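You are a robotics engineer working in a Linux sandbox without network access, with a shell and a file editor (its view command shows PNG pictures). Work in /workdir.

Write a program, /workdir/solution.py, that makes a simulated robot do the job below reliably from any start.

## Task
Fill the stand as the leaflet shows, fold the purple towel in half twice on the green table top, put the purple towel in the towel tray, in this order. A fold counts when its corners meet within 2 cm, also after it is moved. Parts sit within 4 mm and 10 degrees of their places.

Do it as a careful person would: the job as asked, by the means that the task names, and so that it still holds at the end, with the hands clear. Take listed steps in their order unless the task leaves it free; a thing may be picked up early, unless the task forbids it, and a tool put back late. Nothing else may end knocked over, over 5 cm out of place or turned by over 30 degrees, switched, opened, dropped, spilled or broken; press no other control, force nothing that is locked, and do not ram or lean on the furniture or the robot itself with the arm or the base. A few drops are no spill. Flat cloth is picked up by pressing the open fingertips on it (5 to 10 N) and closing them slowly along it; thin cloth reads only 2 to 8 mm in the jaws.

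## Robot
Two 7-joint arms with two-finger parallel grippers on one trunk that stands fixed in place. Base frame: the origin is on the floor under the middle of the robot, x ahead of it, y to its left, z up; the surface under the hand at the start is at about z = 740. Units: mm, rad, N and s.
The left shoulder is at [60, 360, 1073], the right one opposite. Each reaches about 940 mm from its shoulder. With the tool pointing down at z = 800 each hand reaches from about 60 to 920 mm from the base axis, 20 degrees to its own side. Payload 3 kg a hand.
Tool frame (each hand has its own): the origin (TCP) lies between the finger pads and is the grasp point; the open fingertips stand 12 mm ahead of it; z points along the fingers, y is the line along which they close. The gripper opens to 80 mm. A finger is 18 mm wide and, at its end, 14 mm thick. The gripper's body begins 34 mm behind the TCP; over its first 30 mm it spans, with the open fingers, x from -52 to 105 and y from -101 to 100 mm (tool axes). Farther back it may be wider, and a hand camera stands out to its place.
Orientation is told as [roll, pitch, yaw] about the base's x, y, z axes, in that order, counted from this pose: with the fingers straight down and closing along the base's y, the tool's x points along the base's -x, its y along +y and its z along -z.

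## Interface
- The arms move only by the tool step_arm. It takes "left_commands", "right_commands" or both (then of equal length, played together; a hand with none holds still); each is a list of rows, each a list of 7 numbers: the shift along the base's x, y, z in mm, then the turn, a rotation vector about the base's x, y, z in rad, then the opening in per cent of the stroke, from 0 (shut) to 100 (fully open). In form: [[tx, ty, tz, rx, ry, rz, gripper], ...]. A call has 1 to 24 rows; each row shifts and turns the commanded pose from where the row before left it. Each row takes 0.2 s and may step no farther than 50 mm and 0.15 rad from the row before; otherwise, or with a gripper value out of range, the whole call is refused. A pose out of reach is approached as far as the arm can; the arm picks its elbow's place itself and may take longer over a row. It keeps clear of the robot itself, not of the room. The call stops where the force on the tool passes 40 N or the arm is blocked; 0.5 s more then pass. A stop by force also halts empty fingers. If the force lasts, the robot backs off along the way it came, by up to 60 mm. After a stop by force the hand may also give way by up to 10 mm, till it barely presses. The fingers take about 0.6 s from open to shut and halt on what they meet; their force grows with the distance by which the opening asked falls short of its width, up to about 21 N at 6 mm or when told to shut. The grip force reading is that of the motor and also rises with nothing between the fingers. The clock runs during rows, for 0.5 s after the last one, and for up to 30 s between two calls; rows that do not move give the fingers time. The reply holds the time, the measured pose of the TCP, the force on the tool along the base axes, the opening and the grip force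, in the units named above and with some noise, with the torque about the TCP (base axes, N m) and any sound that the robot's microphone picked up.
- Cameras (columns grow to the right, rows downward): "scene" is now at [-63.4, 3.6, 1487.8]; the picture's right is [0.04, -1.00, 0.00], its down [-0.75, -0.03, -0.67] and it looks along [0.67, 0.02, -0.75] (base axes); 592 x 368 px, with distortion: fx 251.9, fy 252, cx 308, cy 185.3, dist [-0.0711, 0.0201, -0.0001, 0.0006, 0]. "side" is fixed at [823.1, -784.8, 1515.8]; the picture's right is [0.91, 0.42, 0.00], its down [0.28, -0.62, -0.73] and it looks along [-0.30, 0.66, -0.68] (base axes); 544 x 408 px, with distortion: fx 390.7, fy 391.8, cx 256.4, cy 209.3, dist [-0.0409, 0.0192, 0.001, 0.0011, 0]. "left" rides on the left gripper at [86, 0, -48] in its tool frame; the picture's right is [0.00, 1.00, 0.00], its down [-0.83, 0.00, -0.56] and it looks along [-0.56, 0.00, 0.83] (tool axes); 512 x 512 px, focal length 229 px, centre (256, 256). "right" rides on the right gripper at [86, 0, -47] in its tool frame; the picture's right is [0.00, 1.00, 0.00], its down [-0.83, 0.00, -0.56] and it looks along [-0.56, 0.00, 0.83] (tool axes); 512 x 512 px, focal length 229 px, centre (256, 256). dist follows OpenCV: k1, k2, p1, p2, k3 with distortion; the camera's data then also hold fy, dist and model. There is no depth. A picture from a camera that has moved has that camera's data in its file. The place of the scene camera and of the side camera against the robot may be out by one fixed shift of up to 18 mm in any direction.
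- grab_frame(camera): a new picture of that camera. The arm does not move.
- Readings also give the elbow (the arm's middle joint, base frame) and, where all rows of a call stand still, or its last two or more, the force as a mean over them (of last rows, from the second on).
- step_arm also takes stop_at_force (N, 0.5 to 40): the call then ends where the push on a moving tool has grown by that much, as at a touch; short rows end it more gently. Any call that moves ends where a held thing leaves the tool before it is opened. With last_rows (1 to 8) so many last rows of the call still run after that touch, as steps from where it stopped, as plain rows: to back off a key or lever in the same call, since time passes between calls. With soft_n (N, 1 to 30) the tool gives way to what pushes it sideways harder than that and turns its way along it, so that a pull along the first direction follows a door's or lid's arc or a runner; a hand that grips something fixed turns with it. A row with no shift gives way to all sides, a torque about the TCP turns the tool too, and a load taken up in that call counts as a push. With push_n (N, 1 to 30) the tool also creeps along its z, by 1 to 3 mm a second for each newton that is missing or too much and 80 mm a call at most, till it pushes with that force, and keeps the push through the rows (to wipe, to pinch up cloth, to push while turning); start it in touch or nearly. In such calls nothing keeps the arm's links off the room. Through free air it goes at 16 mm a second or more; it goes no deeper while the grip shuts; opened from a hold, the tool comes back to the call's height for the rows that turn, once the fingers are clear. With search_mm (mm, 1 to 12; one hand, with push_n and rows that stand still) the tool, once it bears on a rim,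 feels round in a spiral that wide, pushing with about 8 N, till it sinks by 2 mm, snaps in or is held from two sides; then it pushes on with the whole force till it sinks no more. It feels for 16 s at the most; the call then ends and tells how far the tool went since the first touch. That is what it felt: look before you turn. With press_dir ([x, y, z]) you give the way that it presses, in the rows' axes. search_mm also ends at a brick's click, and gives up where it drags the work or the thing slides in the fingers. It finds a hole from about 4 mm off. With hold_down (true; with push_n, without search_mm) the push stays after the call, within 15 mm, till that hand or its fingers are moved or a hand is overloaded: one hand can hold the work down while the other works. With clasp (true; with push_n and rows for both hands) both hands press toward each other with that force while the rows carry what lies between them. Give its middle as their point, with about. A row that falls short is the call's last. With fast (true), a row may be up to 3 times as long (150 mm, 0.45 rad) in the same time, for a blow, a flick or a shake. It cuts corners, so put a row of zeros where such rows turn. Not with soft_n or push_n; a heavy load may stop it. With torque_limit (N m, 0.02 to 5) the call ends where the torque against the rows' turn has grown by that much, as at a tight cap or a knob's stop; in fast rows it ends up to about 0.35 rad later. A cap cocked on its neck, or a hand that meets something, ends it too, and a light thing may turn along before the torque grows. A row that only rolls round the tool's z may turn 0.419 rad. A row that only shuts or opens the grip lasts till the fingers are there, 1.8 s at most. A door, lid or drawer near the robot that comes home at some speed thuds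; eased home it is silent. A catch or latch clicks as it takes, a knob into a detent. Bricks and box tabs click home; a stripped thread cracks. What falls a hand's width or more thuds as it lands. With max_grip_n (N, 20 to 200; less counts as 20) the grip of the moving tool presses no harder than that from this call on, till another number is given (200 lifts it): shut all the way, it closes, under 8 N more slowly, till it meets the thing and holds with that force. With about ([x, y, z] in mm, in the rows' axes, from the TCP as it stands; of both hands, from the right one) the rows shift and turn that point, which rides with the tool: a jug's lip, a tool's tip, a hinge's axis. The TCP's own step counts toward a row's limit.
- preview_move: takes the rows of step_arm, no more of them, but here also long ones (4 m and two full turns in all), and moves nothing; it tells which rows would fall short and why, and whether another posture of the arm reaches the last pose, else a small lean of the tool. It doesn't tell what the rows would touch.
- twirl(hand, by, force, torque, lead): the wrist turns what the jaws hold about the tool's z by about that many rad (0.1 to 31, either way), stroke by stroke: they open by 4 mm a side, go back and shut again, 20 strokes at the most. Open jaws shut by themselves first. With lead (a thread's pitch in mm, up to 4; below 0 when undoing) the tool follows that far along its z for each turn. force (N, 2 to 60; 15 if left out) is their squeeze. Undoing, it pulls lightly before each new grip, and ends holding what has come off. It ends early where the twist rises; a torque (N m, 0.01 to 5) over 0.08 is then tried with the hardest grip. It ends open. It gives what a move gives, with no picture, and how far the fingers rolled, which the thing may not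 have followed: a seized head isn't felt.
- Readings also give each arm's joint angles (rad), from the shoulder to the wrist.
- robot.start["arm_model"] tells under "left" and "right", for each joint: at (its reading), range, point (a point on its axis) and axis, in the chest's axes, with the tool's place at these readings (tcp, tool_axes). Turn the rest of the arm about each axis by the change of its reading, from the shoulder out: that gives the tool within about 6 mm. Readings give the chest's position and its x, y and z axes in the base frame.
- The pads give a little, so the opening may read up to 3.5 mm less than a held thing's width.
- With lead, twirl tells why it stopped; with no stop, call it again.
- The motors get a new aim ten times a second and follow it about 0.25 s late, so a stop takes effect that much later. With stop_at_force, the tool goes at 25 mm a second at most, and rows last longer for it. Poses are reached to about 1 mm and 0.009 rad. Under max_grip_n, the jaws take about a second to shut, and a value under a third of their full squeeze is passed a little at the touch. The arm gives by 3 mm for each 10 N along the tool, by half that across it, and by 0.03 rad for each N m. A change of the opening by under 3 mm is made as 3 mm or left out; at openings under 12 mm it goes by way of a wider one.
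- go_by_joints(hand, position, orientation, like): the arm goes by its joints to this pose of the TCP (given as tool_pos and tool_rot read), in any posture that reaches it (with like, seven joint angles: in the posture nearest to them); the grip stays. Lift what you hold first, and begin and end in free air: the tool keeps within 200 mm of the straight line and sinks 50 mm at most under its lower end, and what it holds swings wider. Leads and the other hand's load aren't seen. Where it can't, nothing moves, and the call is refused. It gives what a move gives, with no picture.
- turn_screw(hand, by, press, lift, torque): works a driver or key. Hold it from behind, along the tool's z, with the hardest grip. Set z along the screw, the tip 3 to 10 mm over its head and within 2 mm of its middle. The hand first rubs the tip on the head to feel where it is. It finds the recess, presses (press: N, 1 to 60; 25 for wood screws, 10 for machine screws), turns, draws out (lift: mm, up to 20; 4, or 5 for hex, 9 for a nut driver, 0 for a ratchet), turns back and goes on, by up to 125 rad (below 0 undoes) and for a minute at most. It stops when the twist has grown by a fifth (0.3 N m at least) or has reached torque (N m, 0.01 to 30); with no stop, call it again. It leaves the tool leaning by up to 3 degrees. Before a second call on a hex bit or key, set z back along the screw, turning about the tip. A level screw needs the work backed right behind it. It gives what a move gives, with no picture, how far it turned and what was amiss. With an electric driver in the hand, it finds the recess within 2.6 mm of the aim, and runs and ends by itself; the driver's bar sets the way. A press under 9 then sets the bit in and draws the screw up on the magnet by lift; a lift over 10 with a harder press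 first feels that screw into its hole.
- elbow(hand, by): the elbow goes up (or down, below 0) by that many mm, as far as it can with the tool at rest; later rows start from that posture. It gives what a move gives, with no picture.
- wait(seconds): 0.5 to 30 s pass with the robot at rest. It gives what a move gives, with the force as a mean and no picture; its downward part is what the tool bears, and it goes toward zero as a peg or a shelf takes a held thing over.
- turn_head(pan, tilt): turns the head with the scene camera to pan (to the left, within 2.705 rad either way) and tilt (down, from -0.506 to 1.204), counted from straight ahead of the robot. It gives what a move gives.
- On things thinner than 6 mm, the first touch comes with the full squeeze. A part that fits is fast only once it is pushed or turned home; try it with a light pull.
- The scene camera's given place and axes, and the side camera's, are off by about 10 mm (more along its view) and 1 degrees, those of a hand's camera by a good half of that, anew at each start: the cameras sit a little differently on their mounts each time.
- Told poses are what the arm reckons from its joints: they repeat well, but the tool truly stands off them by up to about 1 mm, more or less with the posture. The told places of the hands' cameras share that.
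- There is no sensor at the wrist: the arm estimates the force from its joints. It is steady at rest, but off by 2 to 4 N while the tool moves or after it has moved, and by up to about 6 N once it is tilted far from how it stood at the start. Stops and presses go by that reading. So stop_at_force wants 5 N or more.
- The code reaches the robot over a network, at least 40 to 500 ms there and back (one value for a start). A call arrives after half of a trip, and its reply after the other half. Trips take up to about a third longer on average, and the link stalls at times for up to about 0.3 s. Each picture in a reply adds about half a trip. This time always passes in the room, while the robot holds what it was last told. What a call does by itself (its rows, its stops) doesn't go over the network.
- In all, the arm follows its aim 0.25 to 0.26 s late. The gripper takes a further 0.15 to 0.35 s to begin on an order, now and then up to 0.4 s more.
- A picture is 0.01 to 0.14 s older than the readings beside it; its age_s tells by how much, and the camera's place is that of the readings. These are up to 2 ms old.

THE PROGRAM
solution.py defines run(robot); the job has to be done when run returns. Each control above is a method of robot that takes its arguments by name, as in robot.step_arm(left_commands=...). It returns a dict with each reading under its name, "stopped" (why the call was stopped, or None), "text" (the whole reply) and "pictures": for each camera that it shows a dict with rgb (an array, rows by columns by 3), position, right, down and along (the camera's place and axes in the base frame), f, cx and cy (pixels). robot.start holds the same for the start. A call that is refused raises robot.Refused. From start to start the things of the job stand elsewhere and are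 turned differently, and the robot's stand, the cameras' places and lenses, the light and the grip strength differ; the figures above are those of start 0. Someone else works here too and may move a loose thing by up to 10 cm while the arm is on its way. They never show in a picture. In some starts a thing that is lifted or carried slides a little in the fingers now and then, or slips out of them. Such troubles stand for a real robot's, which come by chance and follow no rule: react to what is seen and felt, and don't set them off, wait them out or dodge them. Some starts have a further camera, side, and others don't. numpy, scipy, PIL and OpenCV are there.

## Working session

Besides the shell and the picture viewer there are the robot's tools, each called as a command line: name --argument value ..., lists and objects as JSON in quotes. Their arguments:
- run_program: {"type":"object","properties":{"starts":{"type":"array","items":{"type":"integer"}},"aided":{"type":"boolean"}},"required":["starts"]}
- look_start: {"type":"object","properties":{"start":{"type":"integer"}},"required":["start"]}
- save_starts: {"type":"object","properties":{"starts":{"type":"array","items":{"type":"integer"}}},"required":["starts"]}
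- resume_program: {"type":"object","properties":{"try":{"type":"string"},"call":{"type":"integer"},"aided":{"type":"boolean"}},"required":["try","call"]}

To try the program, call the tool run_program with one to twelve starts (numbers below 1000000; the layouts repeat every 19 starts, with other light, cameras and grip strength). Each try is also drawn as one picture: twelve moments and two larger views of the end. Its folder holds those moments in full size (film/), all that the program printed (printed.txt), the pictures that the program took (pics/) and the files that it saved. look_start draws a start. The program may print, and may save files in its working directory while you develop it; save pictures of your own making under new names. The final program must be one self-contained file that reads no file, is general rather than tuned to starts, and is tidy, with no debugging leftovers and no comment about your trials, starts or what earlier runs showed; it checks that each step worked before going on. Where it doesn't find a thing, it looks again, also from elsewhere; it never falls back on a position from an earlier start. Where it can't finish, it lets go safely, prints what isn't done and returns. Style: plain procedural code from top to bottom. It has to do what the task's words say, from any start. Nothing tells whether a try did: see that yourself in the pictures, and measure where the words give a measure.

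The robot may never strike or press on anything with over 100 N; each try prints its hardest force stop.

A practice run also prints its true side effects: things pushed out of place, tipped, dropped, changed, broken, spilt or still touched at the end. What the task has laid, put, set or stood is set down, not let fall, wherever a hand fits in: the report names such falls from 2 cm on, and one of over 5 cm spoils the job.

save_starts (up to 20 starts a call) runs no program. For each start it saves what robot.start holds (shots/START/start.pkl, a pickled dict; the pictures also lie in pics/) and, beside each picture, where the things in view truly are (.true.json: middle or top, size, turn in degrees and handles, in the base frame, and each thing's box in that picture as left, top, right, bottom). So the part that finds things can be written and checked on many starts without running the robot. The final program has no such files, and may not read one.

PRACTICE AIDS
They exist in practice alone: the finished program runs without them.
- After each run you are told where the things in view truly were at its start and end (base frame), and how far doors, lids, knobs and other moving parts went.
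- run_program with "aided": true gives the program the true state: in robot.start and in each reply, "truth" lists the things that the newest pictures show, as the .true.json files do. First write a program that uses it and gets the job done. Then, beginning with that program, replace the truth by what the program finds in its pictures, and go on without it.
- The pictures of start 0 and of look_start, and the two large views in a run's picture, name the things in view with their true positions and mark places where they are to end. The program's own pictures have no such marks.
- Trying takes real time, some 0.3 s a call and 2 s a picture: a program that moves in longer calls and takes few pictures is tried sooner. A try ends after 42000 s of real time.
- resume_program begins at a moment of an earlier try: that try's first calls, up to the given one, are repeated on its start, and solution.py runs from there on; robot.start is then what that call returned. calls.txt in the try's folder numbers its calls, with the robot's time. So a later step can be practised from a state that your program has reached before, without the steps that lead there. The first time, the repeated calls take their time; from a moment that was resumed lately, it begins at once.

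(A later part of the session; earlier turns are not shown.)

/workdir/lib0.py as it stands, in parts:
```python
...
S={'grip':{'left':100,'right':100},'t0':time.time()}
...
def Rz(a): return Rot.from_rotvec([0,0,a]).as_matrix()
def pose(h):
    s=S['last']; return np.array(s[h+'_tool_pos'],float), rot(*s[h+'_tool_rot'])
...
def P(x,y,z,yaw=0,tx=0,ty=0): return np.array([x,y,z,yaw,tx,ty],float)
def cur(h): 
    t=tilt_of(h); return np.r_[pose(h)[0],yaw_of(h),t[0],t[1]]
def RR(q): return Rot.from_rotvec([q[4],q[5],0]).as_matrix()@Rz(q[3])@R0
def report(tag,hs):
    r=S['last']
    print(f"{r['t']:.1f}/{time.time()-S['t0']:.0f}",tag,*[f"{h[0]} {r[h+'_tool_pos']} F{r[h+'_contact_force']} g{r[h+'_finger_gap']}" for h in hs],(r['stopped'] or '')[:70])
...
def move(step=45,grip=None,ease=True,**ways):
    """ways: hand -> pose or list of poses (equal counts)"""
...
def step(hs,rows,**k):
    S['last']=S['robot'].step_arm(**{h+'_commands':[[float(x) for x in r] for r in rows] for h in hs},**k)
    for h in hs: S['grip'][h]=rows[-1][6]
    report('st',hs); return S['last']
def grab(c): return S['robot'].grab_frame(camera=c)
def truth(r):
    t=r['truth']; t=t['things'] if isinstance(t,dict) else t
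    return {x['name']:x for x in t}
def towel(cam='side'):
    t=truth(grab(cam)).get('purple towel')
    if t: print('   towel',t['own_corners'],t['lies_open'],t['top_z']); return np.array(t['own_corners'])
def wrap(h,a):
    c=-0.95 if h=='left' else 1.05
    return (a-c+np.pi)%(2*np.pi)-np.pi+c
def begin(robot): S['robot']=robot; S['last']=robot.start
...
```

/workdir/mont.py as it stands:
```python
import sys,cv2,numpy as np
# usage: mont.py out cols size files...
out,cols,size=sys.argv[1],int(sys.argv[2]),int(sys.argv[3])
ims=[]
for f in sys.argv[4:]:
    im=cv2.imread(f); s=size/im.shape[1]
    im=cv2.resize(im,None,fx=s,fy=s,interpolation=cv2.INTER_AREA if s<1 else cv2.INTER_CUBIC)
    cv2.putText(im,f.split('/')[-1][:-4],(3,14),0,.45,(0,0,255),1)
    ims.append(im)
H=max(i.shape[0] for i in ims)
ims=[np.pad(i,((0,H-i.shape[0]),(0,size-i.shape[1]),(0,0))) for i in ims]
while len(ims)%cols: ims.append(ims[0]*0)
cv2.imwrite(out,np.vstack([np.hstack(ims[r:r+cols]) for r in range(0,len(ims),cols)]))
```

View /workdir/v/a.png

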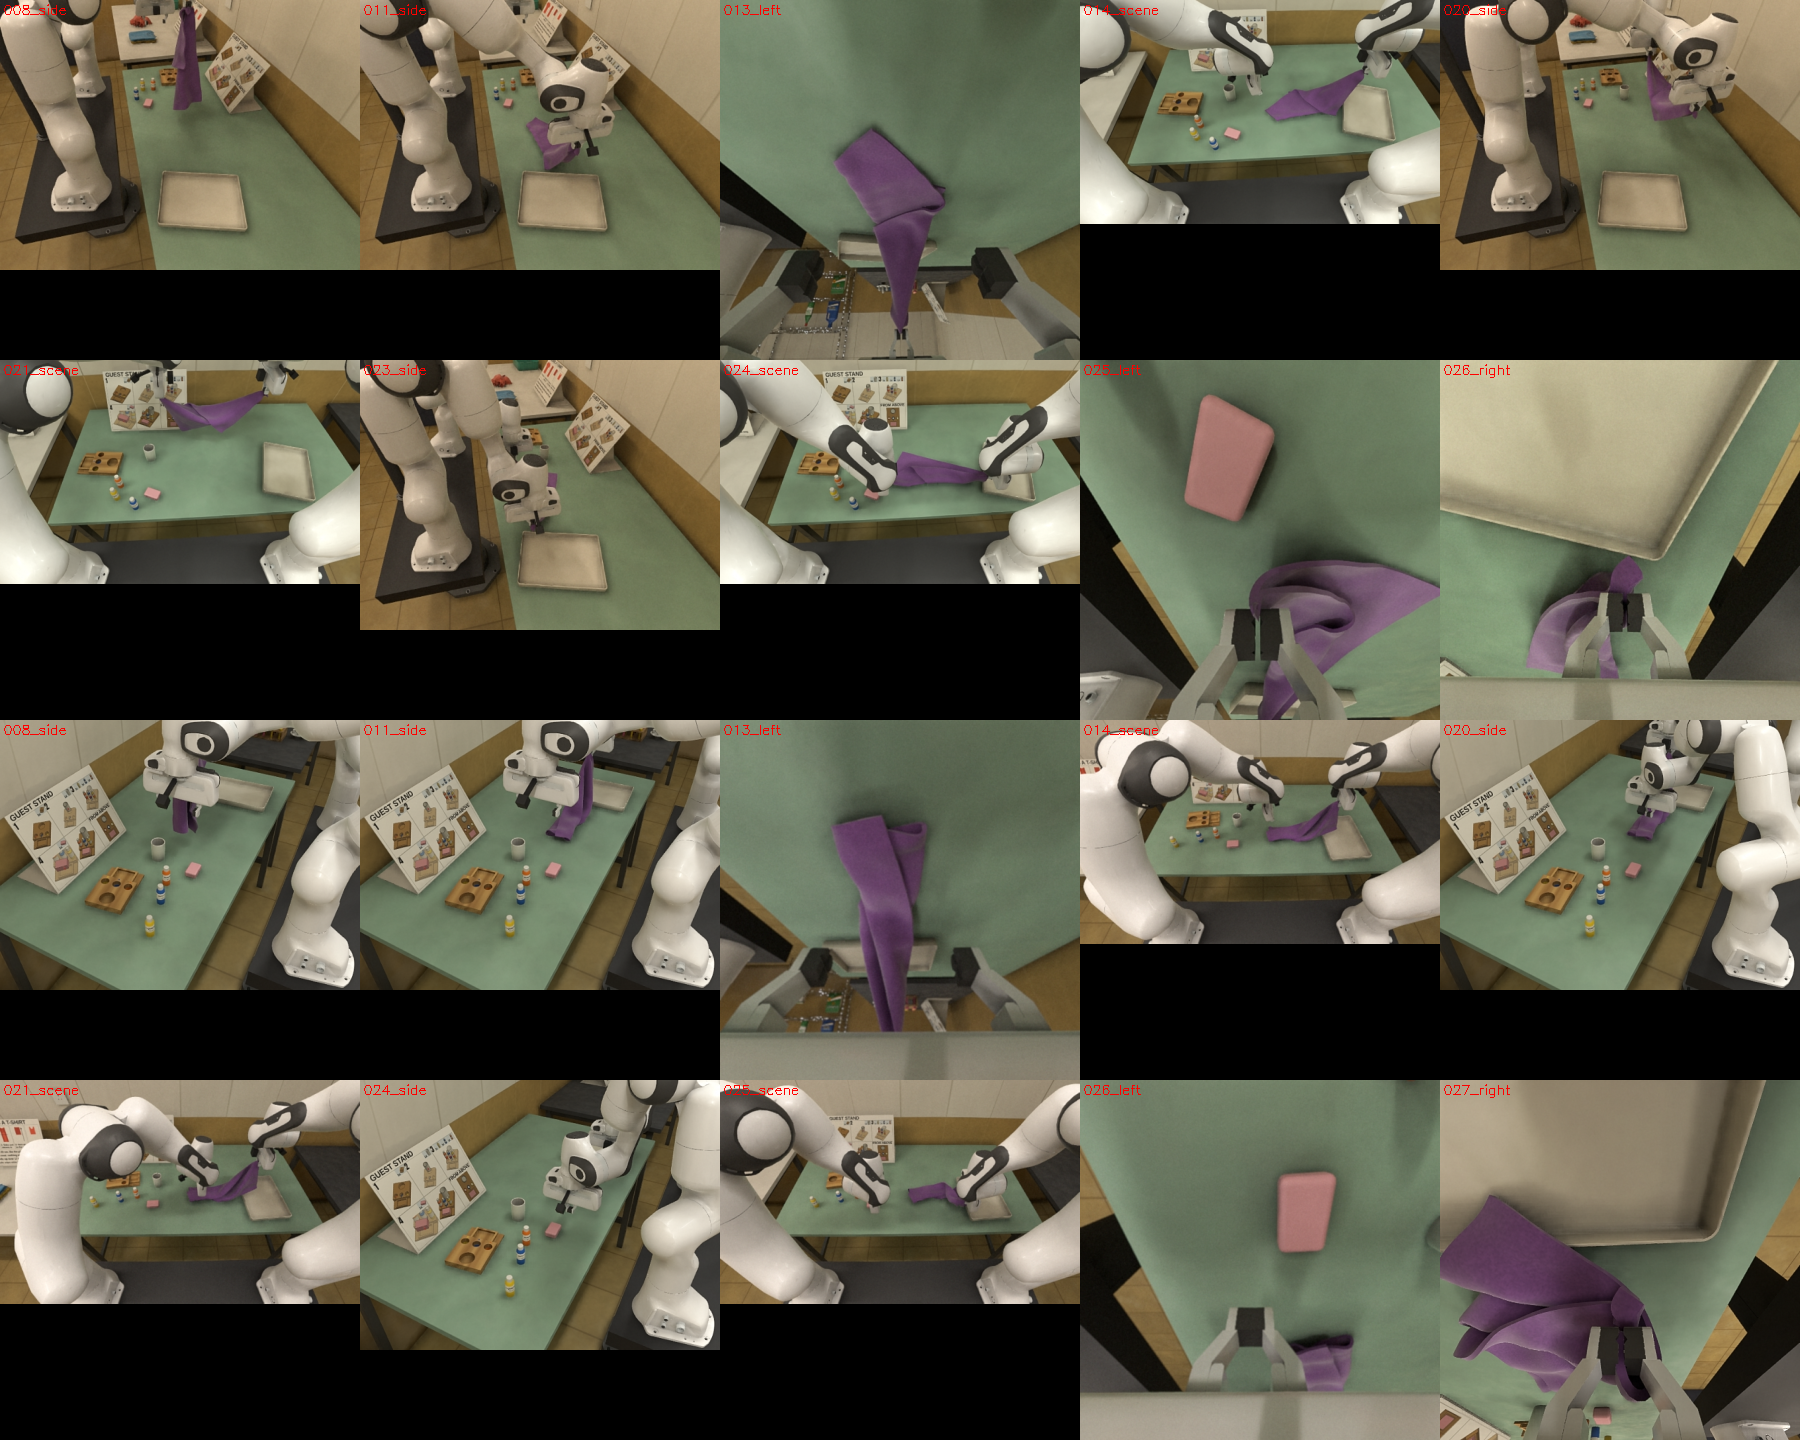

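```bash
cd /workdir; cat >> lib0.py <<'EOF'
def U(a): return np.array([np.cos(a),np.sin(a)])
def ang(v): return np.arctan2(v[1],v[0])
def unit(v): return v/np.linalg.norm(v)
def edge_pinch(spots,op=32,inset=21,push=7,z0=762):
    """spots: hand -> (point on edge, inward unit, yaw)"""
    g=op/.8
    move(grip={h:g for h in spots},**{h:[P(*(p+n*inset),max(800,min(cur(h)[2],860)),y),P(*(p+n*inset),z0+12,y),P(*(p+n*inset),z0,y)] for h,(p,n,y) in spots.items()})
    step(list(spots),[[0,0,0,0,0,0,g]]*2,push_n=push)
    N=int(np.ceil(g/4.9)); rows={}
    for h,(p,n,y) in spots.items():
        d=n*(op-4)/2/N
        rows[h+'_commands']=[[0,0,0,0,0,0,g]]*2+[[float(d[0]),float(d[1]),0,0,0,0,float(g*(1-(i+1)/N))] for i in range(N)]+[[0,0,0,0,0,0,0]]*3
        S['grip'][h]=0
    S['last']=S['robot'].step_arm(**rows,push_n=push); report('pinch',spots)
def opening(hs,to=35):
    step(hs,[[0,0,0,0,0,0,g] for g in np.linspace(0,to,3)[1:]])
EOF
cat lib0.py > solution.py; cat >> solution.py <<'EOF'
def run(robot):
    begin(robot); S['grip']={'left':0,'right':0}
    l,r=cur('left'),cur('right')
    move(left=P(350,40,765,-np.pi/2),right=P(350,-340,790,np.pi/2))
    opening(['left','right'])
    move(left=P(350,60,900,-np.pi/2),right=P(350,-340,900,np.pi/2))
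    move(left=P(450,200,1050,-np.pi/2),right=P(420,-170,1030,0,0,.55)); grab('right'); C=towel()
    a,b=C[0,:2],C[1,:2]
    e=unit(b-a); n=np.array([e[1],-e[0]])
    edge_pinch({'left':(a+e*25,n,wrap('left',ang(e))),'right':(b-e*22,n,wrap('right',ang(-e)))})
    towel()
    l,r=cur('left'),cur('right')
    move(left=l+P(0,0,60),right=r+P(0,0,60)); grab('left'); grab('right')
    yc=-150
    move(left=P(760,yc+100,1200,-np.pi/2),right=P(760,yc-100,1200,np.pi/2),step=35); towel(); grab('scene')
    move(left=[P(730,yc+100,1100,-np.pi/2),P(330,yc+100,790,-np.pi/2),P(300,yc+100,765,-np.pi/2)],right=[P(730,yc-100,1100,np.pi/2),P(330,yc-100,790,np.pi/2),P(300,yc-100,765,np.pi/2)],step=30); towel()
    opening(['left','right'])
    move(left=P(300,yc+100,900,-np.pi/2),right=P(300,yc-100,900,np.pi/2))
    move(left=P(450,200,1050,-np.pi/2),right=P(440,yc,1030,0,0,.55)); grab('right'); C=towel(); grab('scene')
EOF
```

```text
(no output)
```

resume_program --try "004_start13" --call 22 --aided true

```text
start 13: the program ran to its end; ended at 88 s after 25 calls; force stops 0; side effects: none; picture: runs/005_start13/film.png
truly, at the start (base frame, mm): guest stand middle [540.0, 385.0, 751.0], turned 173.0 degrees; guest beaker middle [565.0, 142.0, 778.0], turned 73.0 degrees; small shampoo bottle middle [410.0, 269.0, 778.0], turned 180.0 degrees; small bath foam bottle middle [301.0, 193.0, 778.0], turned 175.0 degrees; small lotion bottle middle [349.0, 278.0, 778.0], turned 148.0 degrees; guest soap middle [356.0, 124.0, 751.0], turned -114.0 degrees; purple towel middle [470.0, -171.0, 761.0], its own corners [[352.0, -160.0, 743.0], [419.0, -235.0, 749.0], [578.0, -300.0, 743.0], [381.0, -175.0, 803.0]], 26% lying open; green table top top [615.0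, -150.0, 740.0], turned -90.0 degrees; towel tray top [449.0, -499.0, 744.0], turned -107.0 degrees; towel tray middle [449.0, -499.0, 752.0], turned -107.0 degrees
truly, at the end (base frame, mm): guest stand middle [540.0, 385.0, 751.0], turned 173.0 degrees; guest beaker middle [565.0, 142.0, 778.0], turned 73.0 degrees; small shampoo bottle middle [410.0, 269.0, 778.0], turned 180.0 degrees; small bath foam bottle middle [301.0, 193.0, 778.0], turned 175.0 degrees; small lotion bottle middle [349.0, 278.0, 778.0], turned 148.0 degrees; guest soap middle [356.0, 124.0, 751.0], turned -114.0 degrees; purple towel middle [440.0, -142.0, 750.0], its own corners [[348.0, 84.0, 756.0], [591.0, -13.0, 746.0], [357.0, -383.0, 765.0], [497.0, -197.0, 743.0]], 47% lying open; green table top top [615.0, -150.0, 740.0], turned -90.0 degrees; towel tray top [449.0, -499.0, 744.0], turned -107.0 degrees
49.2/391 mv l [349.3, 39.3, 765.3] F[1.2, 0.7, 0.7] g2.4 r [349.9, -340.3, 790.1] F[-1.3, 0.1, 0.3] g2.8 
50.7/404 st l [349.2, 39.6, 764.2] F[1.3, 0.2, 0.7] g28.4 r [350.2, -340.3, 789.9] F[-2.1, -0.4, 0.7] g27.8 
54.9/435 mv l [350.7, 60.5, 900.6] F[0.5, -1.1, 1.2] g28.4 r [350.2, -339.6, 899.7] F[-1.1, 0.2, -1.6] g27.8 
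58.6/443 mv l [450.3, 199.4, 1050.1] F[0.1, -1.9, -0.8] g28.4 r [419.4, -171.4, 1030.1] F[-2.0, 0.6, -0.7] g27.8 
   towel [[348.0, 84.0, 756.0], [591.0, -13.0, 746.0], [357.0, -383.0, 765.0], [497.0, -197.0, 743.0]] 0.47 787.0
65.0/459 mv l [389.4, 98.4, 901.3] F[0.8, -1.3, 1.7] g32.4 r [522.8, -64.6, 892.5] F[-0.4, 1.6, -0.7] g31.8 
66.2/461 st l [389.5, 98.3, 898.9] F[1.3, -1.3, 2.1] g32.4 r [522.1, -64.9, 886.7] F[-2.1, -0.4, 1.3] g31.8 
69.7/469 pinch l [383.8, 85.4, 882.8] F[0.4, -0.9, 1.6] g0.0 r [513.1, -78.1, 859.8] F[-1.1, -1.3, 0.5] g0.0 
   towel [[348.0, 84.0, 756.0], [591.0, -13.0, 746.0], [357.0, -383.0, 765.0], [497.0, -197.0, 743.0]] 0.47 787.0
71.0/474 mv l [383.8, 86.4, 942.8] F[1.1, -1.1, 0.2] g0.0 r [513.0, -77.4, 919.9] F[-1.5, 0.4, -1.1] g0.0 
75.7/486 mv l [697.6, -27.8, 1156.5] F[-0.6, 0.5, 0.3] g0.0 r [723.4, -224.9, 1159.1] F[-0.2, 0.9, -1.1] g0.0 
   towel [[348.0, 84.0, 756.0], [591.0, -13.0, 746.0], [357.0, -383.0, 765.0], [497.0, -197.0, 743.0]] 0.47 787.0
77.7/493 mv l [700.8, -30.3, 1147.6] F[-0.2, 0.6, 1.6] g0.0 r [726.2, -236.1, 1133.6] F[0.1, 0.8, -0.1] g0.0 
   towel [[348.0, 84.0, 756.0], [591.0, -13.0, 746.0], [357.0, -383.0, 765.0], [497.0, -197.0, 743.0]] 0.47 787.0
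79.5/498 st l [700.7, -30.4, 1147.5] F[0.0, 0.6, 1.5] g28.0 r [726.3, -236.1, 1133.4] F[-0.3, 1.2, 0.2] g28.0 
83.3/507 mv l [300.0, -50.4, 899.7] F[0.2, -1.2, 2.2] g28.0 r [300.1, -250.4, 900.0] F[0.5, 1.5, -0.3] g28.0 
87.1/517 mv l [450.1, 201.0, 1050.8] F[-0.5, -0.6, 1.1] g28.0 r [441.0, -149.8, 1030.1] F[-2.3, 0.1, -0.8] g28.0 
   towel [[348.0, 84.0, 756.0], [591.0, -13.0, 746.0], [357.0, -383.0, 765.0], [497.0, -197.0, 743.0]] 0.47 787.0
```

```bash
cd /workdir; R=$(ls -d runs/* | tail -1); ls $R/pics/*.png | wc -l; python3 mont.py v/a.png 4 420 $(ls $R/pics/*.png | tail -n 11)
```

```text
12
```

View /workdir/v/a.png

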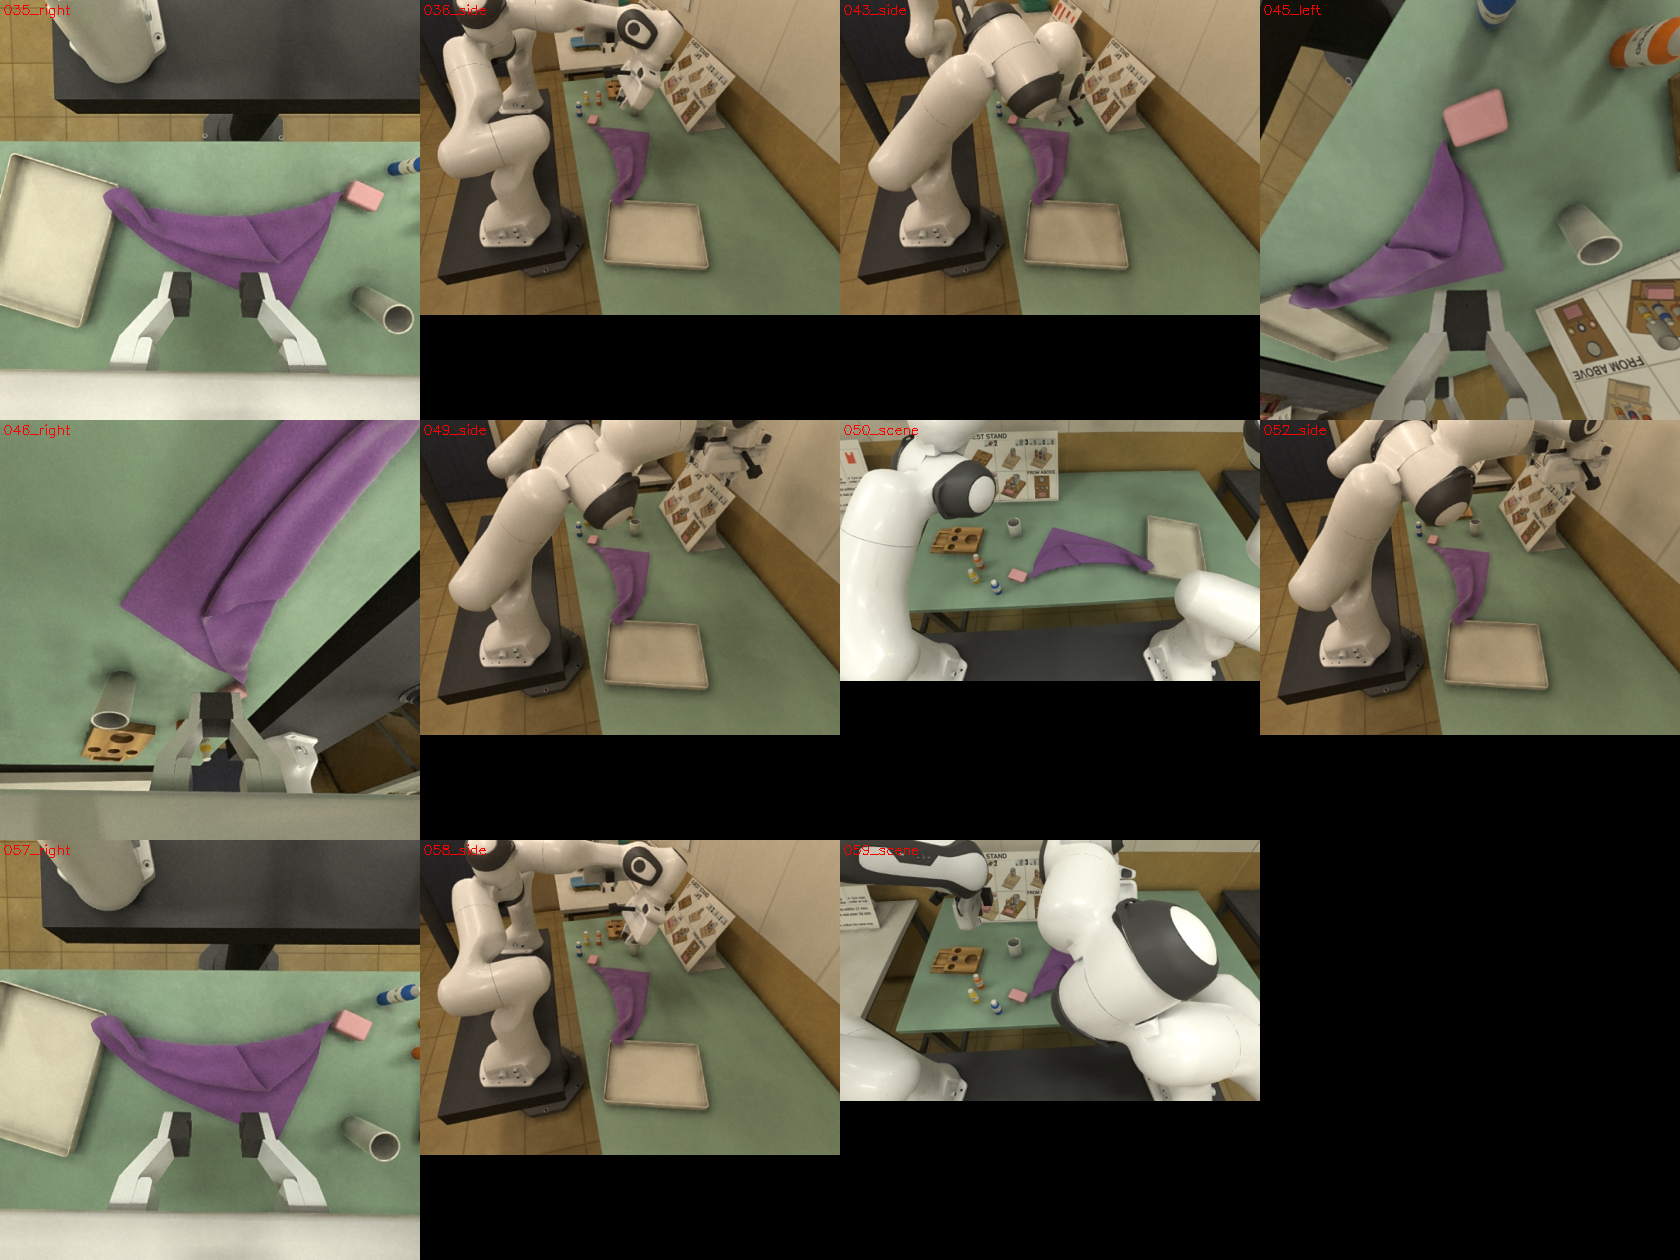

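```bash
cd /workdir; cat lib0.py > solution.py; cat >> solution.py <<'EOF'
def prev(**ways):
    rows={}
    for h,w in ways.items():
        p,R=pose(h); out=[]; q0=cur(h)
        for q in np.atleast_2d(w):
            for t in (.34,.67,1):
                qq=q0+(q-q0)*t; Rn=RR(qq); out.append([float(x) for x in (*(qq[:3]-p),*Rot.from_matrix(Rn@R.T).as_rotvec(),50)]); p,R=qq[:3],Rn
            q0=q
        rows[h+'_commands']=out
    return S['robot'].preview_move(**rows)
def run(robot):
    begin(robot)
    r=prev(left=P(760,-50,1200,-np.pi/2),right=P(760,-250,1200,np.pi/2)); print(r)
    r=prev(left=P(372,70,760,-.38),right=P(566,-27,760,2.76)); print(r)
    r=prev(left=P(500,0,760,-np.pi/2),right=P(500,-100,760,np.pi/2)); print(r)
    z=900
    for yc in (-100,):
      for a in (0,30,60,90,-30,-60,-90):
        e=U(np.radians(90+a)); c=np.array([520,yc])
        yl,yr=wrap('left',ang(-e)),wrap('right',ang(e))
        move(left=P(*(c+e*170+[0,60]),z+60,yl),right=P(*(c-e*170-[0,60]),z+60,yr))
        r=move(left=[P(*(c+e*170),z,yl),P(*(c+e*50),z,yl)],right=[P(*(c-e*170),z,yr),P(*(c-e*50),z,yr)],step=30)
        print('ANGLE',a,'dist',np.linalg.norm(cur('left')[:3]-cur('right')[:3]).round(),cur('left').round(2),cur('right').round(2), r['left_elbow'],r['right_elbow'])
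        if a==0: print(r['text'])
        if a in (0,90): grab('side')
        move(left=P(*(c+e*170+[0,60]),z+60,yl),right=P(*(c-e*170-[0,60]),z+60,yr))
        move(left=P(500,150,z+60,-np.pi/2),right=P(500,-350,z+60,np.pi/2))
EOF
```

```text
(no output)
```

run_program --starts '[13]' --aided true

```text
start 13: the program ran to its end; ended at 73 s after 33 calls; force stops 0; side effects: none; picture: runs/006_start13/film.png
truly, at the start (base frame, mm): guest stand middle [540.0, 385.0, 751.0], turned 173.0 degrees; guest beaker middle [565.0, 142.0, 778.0], turned 73.0 degrees; small shampoo bottle middle [410.0, 269.0, 778.0], turned 180.0 degrees; small bath foam bottle middle [301.0, 193.0, 778.0], turned 175.0 degrees; small lotion bottle middle [349.0, 278.0, 778.0], turned 148.0 degrees; guest soap middle [356.0, 124.0, 751.0], turned -114.0 degrees; purple towel middle [470.0, -171.0, 761.0], its own corners [[352.0, -160.0, 743.0], [419.0, -235.0, 749.0], [578.0, -300.0, 743.0], [381.0, -175.0, 803.0]], 26% lying open; green table top top [615.0, -150.0, 740.0], turned -90.0 degrees; towel tray top [449.0, -499.0, 744.0], turned -107.0 degrees; towel tray middle [449.0, -499.0, 752.0], turned -107.0 degrees
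truly, at the end (base frame, mm): guest stand middle [540.0, 385.0, 751.0], turned 173.0 degrees; guest beaker middle [565.0, 142.0, 778.0], turned 73.0 degrees; small shampoo bottle middle [410.0, 269.0, 778.0], turned 180.0 degrees; small bath foam bottle middle [301.0, 193.0, 778.0], turned 175.0 degrees; small lotion bottle middle [349.0, 278.0, 778.0], turned 148.0 degrees; guest soap middle [356.0, 124.0, 751.0], turned -114.0 degrees; purple towel middle [470.0, -171.0, 761.0], its own corners [[352.0, -160.0, 743.0], [419.0, -235.0, 749.0], [578.0, -300.0, 743.0], [381.0, -175.0, 803.0]], 26% lying open; green table top top [615.0, -150.0, 740.0], turned -90.0 degrees; towel tray top [449.0, -499.0, 744.0], turned -107.0 degrees; towel tray middle [449.0, -499.0, 752.0], turned -107.0 degrees; guest stand leaflet middle [862.0, 159.0, 873.0], turned -91.0 degrees
] F[0.7, -1.1, 1.0] g80.0 r [636.9, -100.2, 899.3] F[-1.1, 0.6, -1.4] g80.0 stopped in row 8 (left hand): the arm was blocked (arm near the other 
ANGLE 90 dist 233.0 [404.  -99.8 899.    0.    0.    0. ] [ 6.369e+02 -1.002e+02  8.993e+02  3.140e+00 -1.000e-02 -1.000e-02] [93.0, 164.0, 1332.2] [343.9, -467.9, 1194.0]
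39.9/98 mv l [349.3, -40.4, 960.4] F[0.5, -1.4, 1.0] g80.0 r [689.9, -159.7, 960.4] F[-0.8, -0.7, 0.7] g80.0 
43.4/109 mv l [500.6, 149.7, 960.9] F[0.1, -0.6, 0.7] g80.0 r [499.2, -350.1, 960.2] F[0.7, 2.5, -0.5] g80.0 
45.3/115 mv l [604.8, 107.0, 958.8] F[-1.1, 0.4, 0.7] g80.0 r [434.9, -306.8, 960.3] F[-0.8, -0.1, -0.8] g80.0 
47.8/121 mv l [546.3, -54.6, 899.9] F[4.6, 6.1, 1.6] g80.0 r [494.3, -143.9, 899.4] F[-4.9, -5.3, -1.2] g80.0 
ANGLE -30 dist 103.0 [546.3  -54.6  899.9   -2.09  -0.    -0.  ] [ 4.943e+02 -1.439e+02  8.994e+02  1.050e+00  1.000e-02 -0.000e+00] [323.2, 333.1, 1263.9] [230.0, -452.0, 1335.9]
49.7/126 mv l [603.2, 105.3, 961.0] F[0.7, -1.0, 0.6] g80.0 r [435.9, -305.7, 960.6] F[0.6, 1.2, -0.3] g80.0 
51.7/131 mv l [500.3, 150.6, 959.5] F[1.5, -1.1, 0.6] g80.0 r [500.4, -350.7, 960.3] F[-1.9, 0.6, 0.1] g80.0 
54.4/142 mv l [667.0, 45.2, 960.3] F[0.0, 1.1, 1.2] g80.0 r [371.5, -245.3, 960.2] F[-0.9, 0.4, -0.2] g80.0 
57.0/147 mv l [566.0, -73.1, 899.7] F[6.4, 2.3, -0.9] g80.0 r [476.2, -124.4, 899.6] F[-7.4, -2.0, 0.3] g80.0 
ANGLE -60 dist 103.0 [566.   -73.1  899.7   -2.62   0.    -0.  ] [ 4.762e+02 -1.244e+02  8.996e+02  5.300e-01  1.000e-02 -0.000e+00] [339.9, 324.1, 1237.0] [191.0, -373.1, 1372.0]
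59.2/154 mv l [664.9, 42.5, 960.0] F[-0.5, -1.2, -0.4] g80.0 r [373.6, -245.1, 960.4] F[0.3, 0.4, 0.8] g80.0 
61.9/163 mv l [499.3, 149.8, 960.3] F[1.2, -0.9, 1.0] g80.0 r [499.3, -351.1, 960.3] F[-0.6, 1.3, 1.1] g80.0 
65.4/171 mv l [690.3, -39.9, 959.4] F[1.0, -0.7, 1.5] g80.0 r [351.5, -159.1, 960.4] F[0.4, -0.6, -1.1] g80.0 
67.5/177 mv l [638.9, -100.0, 899.5] F[0.4, -0.9, -0.4] g80.0 r [401.0, -99.6, 899.6] F[-0.7, -0.7, 0.3] g80.0 stopped in row 8 (left hand): the arm was blocked (arm near the other 
ANGLE -90 dist 238.0 [ 6.389e+02 -1.000e+02  8.995e+02 -3.140e+00  0.000e+00 -1.000e-02] [ 4.010e+02 -9.960e+01  8.996e+02  1.000e-02 -0.000e+00  0.000e+00] [358.1, 280.0, 1182.2] [48.0, -229.1, 1372.1]
69.2/180 mv l [689.7, -40.6, 961.0] F[-0.4, -1.2, 0.2] g80.0 r [349.8, -159.7, 960.0] F[0.8, 1.0, -1.2] g80.0 
72.7/192 mv l [499.7, 150.6, 958.5] F[1.7, -1.2, 1.1] g80.0 r [499.8, -349.7, 960.5] F[-1.6, 2.3, -0.5] g80.0
```

```bash
cd /workdir; R=$(ls -d runs/* | tail -1); head -3 $R/printed.txt | cut -c1-1500; grep ANGLE -B1 $R/printed.txt | cut -c1-260
```

```text
{'stopped': None, 'text': 'left hand would fall short: row 3 (row 3: the arm is stretched; short by 87.0 mm and 0.297 rad; no clear posture reaches the last pose from here)', 'left hand would fall short': 'row 3 (row 3: the arm is stretched; short by 87.0 mm and 0.297 rad; no clear posture reaches the last pose from here)', 'truth': [{'name': 'guest stand', 'centre': [540.0, 385.0, 751.0], 'size': [128.0, 195.0, 22.0], 'yaw': 173.0, 'tilt': 0, 'foot_top_z': [740.0, 762.0]}, {'name': 'guest beaker', 'centre': [565.0, 142.0, 778.0], 'size': [52.0, 51.0, 75.0], 'yaw': 73.0, 'tilt': 0, 'foot_top_z': [740.0, 815.0]}, {'name': 'small shampoo bottle', 'centre': [410.0, 269.0, 778.0], 'size': [27.0, 27.0, 76.0],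 'yaw': 180.0, 'tilt': 0, 'foot_top_z': [740.0, 816.0]}, {'name': 'small bath foam bottle', 'centre': [301.0, 193.0, 778.0], 'size': [27.0, 27.0, 76.0], 'yaw': 175.0, 'tilt': 0, 'foot_top_z': [740.0, 816.0]}, {'name': 'small lotion bottle', 'centre': [349.0, 278.0, 778.0], 'size': [27.0, 27.0, 76.0], 'yaw': 148.0, 'tilt': 0, 'foot_top_z': [740.0, 816.0]}, {'name': 'guest soap', 'centre': [356.0, 124.0, 751.0], 'size': [64.0, 42.0, 22.0], 'yaw': -114.0, 'tilt': 0, 'foot_top_z': [740.0, 762.0]}, {'name': 'purple towel', 'centre': [470.0, -171.0, 761.0], 'corners': [[459.0, -50.0, 756.0], [342.0, -191.0, 749.0], [562.0, -302.0, 748.0], [575.0, -148.0, 743.0]], 'top_z': 803.0, 'own_corners': [[352.0, -160.0, 743.0], [419.0, -235.0, 749.0], [578.0, -300.0, 743.0], [381.0, -175.0, 8
{'stopped': None, 'text': 'every row is in reach', 'every row is in reach': '', 'truth': [{'name': 'guest stand', 'centre': [540.0, 385.0, 751.0], 'size': [128.0, 195.0, 22.0], 'yaw': 173.0, 'tilt': 0, 'foot_top_z': [740.0, 762.0]}, {'name': 'guest beaker', 'centre': [565.0, 142.0, 778.0], 'size': [52.0, 51.0, 75.0], 'yaw': 73.0, 'tilt': 0, 'foot_top_z': [740.0, 815.0]}, {'name': 'small shampoo bottle', 'centre': [410.0, 269.0, 778.0], 'size': [27.0, 27.0, 76.0], 'yaw': 180.0, 'tilt': 0, 'foot_top_z': [740.0, 816.0]}, {'name': 'small bath foam bottle', 'centre': [301.0, 193.0, 778.0], 'size': [27.0, 27.0, 76.0], 'yaw': 175.0, 'tilt': 0, 'foot_top_z': [740.0, 816.0]}, {'name': 'small lotion bottle', 'centre': [349.0, 278.0, 778.0], 'size': [27.0, 27.0, 76.0], 'yaw': 148.0, 'tilt': 0, 'foot_top_z': [740.0, 816.0]}, {'name': 'guest soap', 'centre': [356.0, 124.0, 751.0], 'size': [64.0, 42.0, 22.0], 'yaw': -114.0, 'tilt': 0, 'foot_top_z': [740.0, 762.0]}, {'name': 'purple towel', 'centre': [470.0, -171.0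, 761.0], 'corners': [[459.0, -50.0, 756.0], [342.0, -191.0, 749.0], [562.0, -302.0, 748.0], [575.0, -148.0, 743.0]], 'top_z': 803.0, 'own_corners': [[352.0, -160.0, 743.0], [419.0, -235.0, 749.0], [578.0, -300.0, 743.0], [381.0, -175.0, 803.0]], 'lies_open': 0.26}, {'name': 'green table top', 'top': [615.0, -150.0, 740.0], 'size': [1380.0, 720.0], 'yaw': -90.0}, {'name': 'towel tray', 'top': [449.0, -499.0, 744.0], 'size': [214.0, 294.0], 'yaw': -107.0}, {'name': 'towel tray', 'c
{'stopped': None, 'text': 'every row is in reach', 'every row is in reach': '', 'truth': [{'name': 'guest stand', 'centre': [540.0, 385.0, 751.0], 'size': [128.0, 195.0, 22.0], 'yaw': 173.0, 'tilt': 0, 'foot_top_z': [740.0, 762.0]}, {'name': 'guest beaker', 'centre': [565.0, 142.0, 778.0], 'size': [52.0, 51.0, 75.0], 'yaw': 73.0, 'tilt': 0, 'foot_top_z': [740.0, 815.0]}, {'name': 'small shampoo bottle', 'centre': [410.0, 269.0, 778.0], 'size': [27.0, 27.0, 76.0], 'yaw': 180.0, 'tilt': 0, 'foot_top_z': [740.0, 816.0]}, {'name': 'small bath foam bottle', 'centre': [301.0, 193.0, 778.0], 'size': [27.0, 27.0, 76.0], 'yaw': 175.0, 'tilt': 0, 'foot_top_z': [740.0, 816.0]}, {'name': 'small lotion bottle', 'centre': [349.0, 278.0, 778.0], 'size': [27.0, 27.0, 76.0], 'yaw': 148.0, 'tilt': 0, 'foot_top_z': [740.0, 816.0]}, {'name': 'guest soap', 'centre': [356.0, 124.0, 751.0], 'size': [64.0, 42.0, 22.0], 'yaw': -114.0, 'tilt': 0, 'foot_top_z': [740.0, 762.0]}, {'name': 'purple towel', 'centre': [470.0, -171.0, 761.0], 'corners': [[459.0, -50.0, 756.0], [342.0, -191.0, 749.0], [562.0, -302.0, 748.0], [575.0, -148.0, 743.0]], 'top_z': 803.0, 'own_corners': [[352.0, -160.0, 743.0], [419.0, -235.0, 749.0], [578.0, -300.0, 743.0], [381.0, -175.0, 803.0]], 'lies_open': 0.26}, {'name': 'green table top', 'top':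 [615.0, -150.0, 740.0], 'size': [1380.0, 720.0], 'yaw': -90.0}, {'name': 'towel tray', 'top': [449.0, -499.0, 744.0], 'size': [214.0, 294.0], 'yaw': -107.0}, {'name': 'towel tray', 'c
7.9/23 mv l [520.0, -48.0, 899.1] F[1.6, 5.0, 0.8] g80.0 r [519.7, -151.5, 899.5] F[0.1, -5.8, -1.4] g80.0 
ANGLE 0 dist 104.0 [520.   -48.   899.1   -1.57  -0.    -0.  ] [ 519.7  -151.5   899.5     1.57    0.     -0.  ] [296.0, 321.0, 1295.2] [178.0, -309.1, 1373.0]
--
18.1/49 mv l [482.5, -35.2, 898.8] F[0.2, -1.5, 0.8] g80.0 r [556.8, -163.6, 899.6] F[1.3, 0.6, 0.3] g80.0 stopped in row 9 (left hand): the arm was blocked (arm near the other 
ANGLE 30 dist 148.0 [ 4.825e+02 -3.520e+01  8.988e+02 -1.050e+00  0.000e+00  1.000e-02] [ 556.8 -163.6  899.6    2.1    0.    -0. ] [118.9, 160.0, 1324.1] [260.2, -465.8, 1308.0]
--
27.7/70 mv l [474.0, -74.8, 899.7] F[-4.6, 1.8, 3.1] g80.0 r [564.6, -126.3, 899.5] F[3.7, -0.9, -0.3] g80.0 
ANGLE 60 dist 104.0 [ 4.740e+02 -7.480e+01  8.997e+02 -5.300e-01  0.000e+00 -0.000e+00] [ 564.6  -126.3   899.5     2.61    0.     -0.  ] [123.1, 152.9, 1318.0] [306.2, -507.9, 1227.9]
--
37.9/92 mv l [404.0, -99.8, 899.0] F[0.7, -1.1, 1.0] g80.0 r [636.9, -100.2, 899.3] F[-1.1, 0.6, -1.4] g80.0 stopped in row 8 (left hand): the arm was blocked (arm near the other 
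ANGLE 90 dist 233.0 [404.  -99.8 899.    0.    0.    0. ] [ 6.369e+02 -1.002e+02  8.993e+02  3.140e+00 -1.000e-02 -1.000e-02] [93.0, 164.0, 1332.2] [343.9, -467.9, 1194.0]
--
47.8/121 mv l [546.3, -54.6, 899.9] F[4.6, 6.1, 1.6] g80.0 r [494.3, -143.9, 899.4] F[-4.9, -5.3, -1.2] g80.0 
ANGLE -30 dist 103.0 [546.3  -54.6  899.9   -2.09  -0.    -0.  ] [ 4.943e+02 -1.439e+02  8.994e+02  1.050e+00  1.000e-02 -0.000e+00] [323.2, 333.1, 1263.9] [230.0, -452.0, 1335.9]
--
57.0/147 mv l [566.0, -73.1, 899.7] F[6.4, 2.3, -0.9] g80.0 r [476.2, -124.4, 899.6] F[-7.4, -2.0, 0.3] g80.0 
ANGLE -60 dist 103.0 [566.   -73.1  899.7   -2.62   0.    -0.  ] [ 4.762e+02 -1.244e+02  8.996e+02  5.300e-01  1.000e-02 -0.000e+00] [339.9, 324.1, 1237.0] [191.0, -373.1, 1372.0]
--
67.5/177 mv l [638.9, -100.0, 899.5] F[0.4, -0.9, -0.4] g80.0 r [401.0, -99.6, 899.6] F[-0.7, -0.7, 0.3] g80.0 stopped in row 8 (left hand): the arm was blocked (arm near the other 
ANGLE -90 dist 238.0 [ 6.389e+02 -1.000e+02  8.995e+02 -3.140e+00  0.000e+00 -1.000e-02] [ 4.010e+02 -9.960e+01  8.996e+02  1.000e-02 -0.000e+00  0.000e+00] [358.1, 280.0, 1182.2] [48.0, -229.1, 1372.1]
```

```bash
cd /workdir
sed -i 's/^S={.*/S={"grip":{"left":100,"right":100},"t0":time.time()}\nimport builtins\ndef print(*a):\n    with open("log.txt","a") as f: builtins.print(*a,file=f)/' lib0.py
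cat lib0.py > solution.py; cat >> solution.py <<'EOF'
def prev(h,w):
    p,R=pose(h); out=[]; q0=cur(h)
    for q in np.atleast_2d(w):
        for t in (.34,.67,1):
            qq=q0+(q-q0)*t; Rn=RR(qq); out.append([float(x) for x in (*(qq[:3]-p),*Rot.from_matrix(Rn@R.T).as_rotvec(),50)]); p,R=qq[:3],Rn
        q0=q
    return S['robot'].preview_move(**{h+'_commands':out})['text']
def view(target,yaw,pitch,dist,u=0,v=-.2):
    t=pitch*np.array([-np.sin(yaw),np.cos(yaw)]); q=P(0,0,0,yaw,*t); R=RR(q)
    d=R@unit(np.array([-.56,0,.83])+u*np.array([0,1,0])+v*np.array([-.83,0,-.56]))
    q[:3]=np.array(target)-dist*d-R@[86,0,-48]; return q
def run(robot):
    begin(robot)
    T=truth(robot.start); c=np.r_[T['guest stand']['centre'][:2],762]
    pics=[]
    def shot(h,tag):
        r=grab(h); pics.append(dict(tag=tag,hand=h,pic=r['pictures'][h],pose=pose(h),truth=r['truth']))
    x0=T['green table top']['top'][0]
    move(left=P(x0-200,260,1120,0,0,.3),right=P(x0-200,-280,1120,0,0,.3)); shot('left','over'); shot('right','over')
    for n in ('guest soap','small shampoo bottle','small bath foam bottle','small lotion bottle'):
        p=T[n]['centre']
        for yaw in (0,-1.57):
            print(n,p,yaw,prev('left',[P(p[0],p[1],900,yaw),P(p[0],p[1],756 if 'soap' in n else 805,yaw)]))
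    for yaw,pitch,d in ((0,0,240),(.9,.4,220),(-.7,.55,200),(-1.57,0,240),(-2.3,.4,220),(-3.1,0,240),(-1.57,.55,150)):
        move(left=view(c,yaw,pitch,d)); shot('left','stand')
    for n in ('guest beaker','guest soap','small shampoo bottle','small bath foam bottle','small lotion bottle'):
        p=np.r_[T[n]['centre'][:2],T[n]['foot_top_z'][1]]
        yaw=ang(p[:2]-[60,360])*.5-.5
        move(left=view(p,yaw,0,150+(50 if 'soap' in n else 0),v=-.1)); shot('left',n)
    move(left=P(400,620,1050,0))
    for yaw,pitch,u,v in ((1.57,0,0,-.1),(1.1,-.3,.5,-.5),(2.1,-.2,-.5,-.3)):
        q=view(c,yaw,pitch,380,u,v); move(right=q); shot('right','stand')
    pickle.dump(pics,open('pics.pkl','wb'))
EOF
```

```text
(no output)
```

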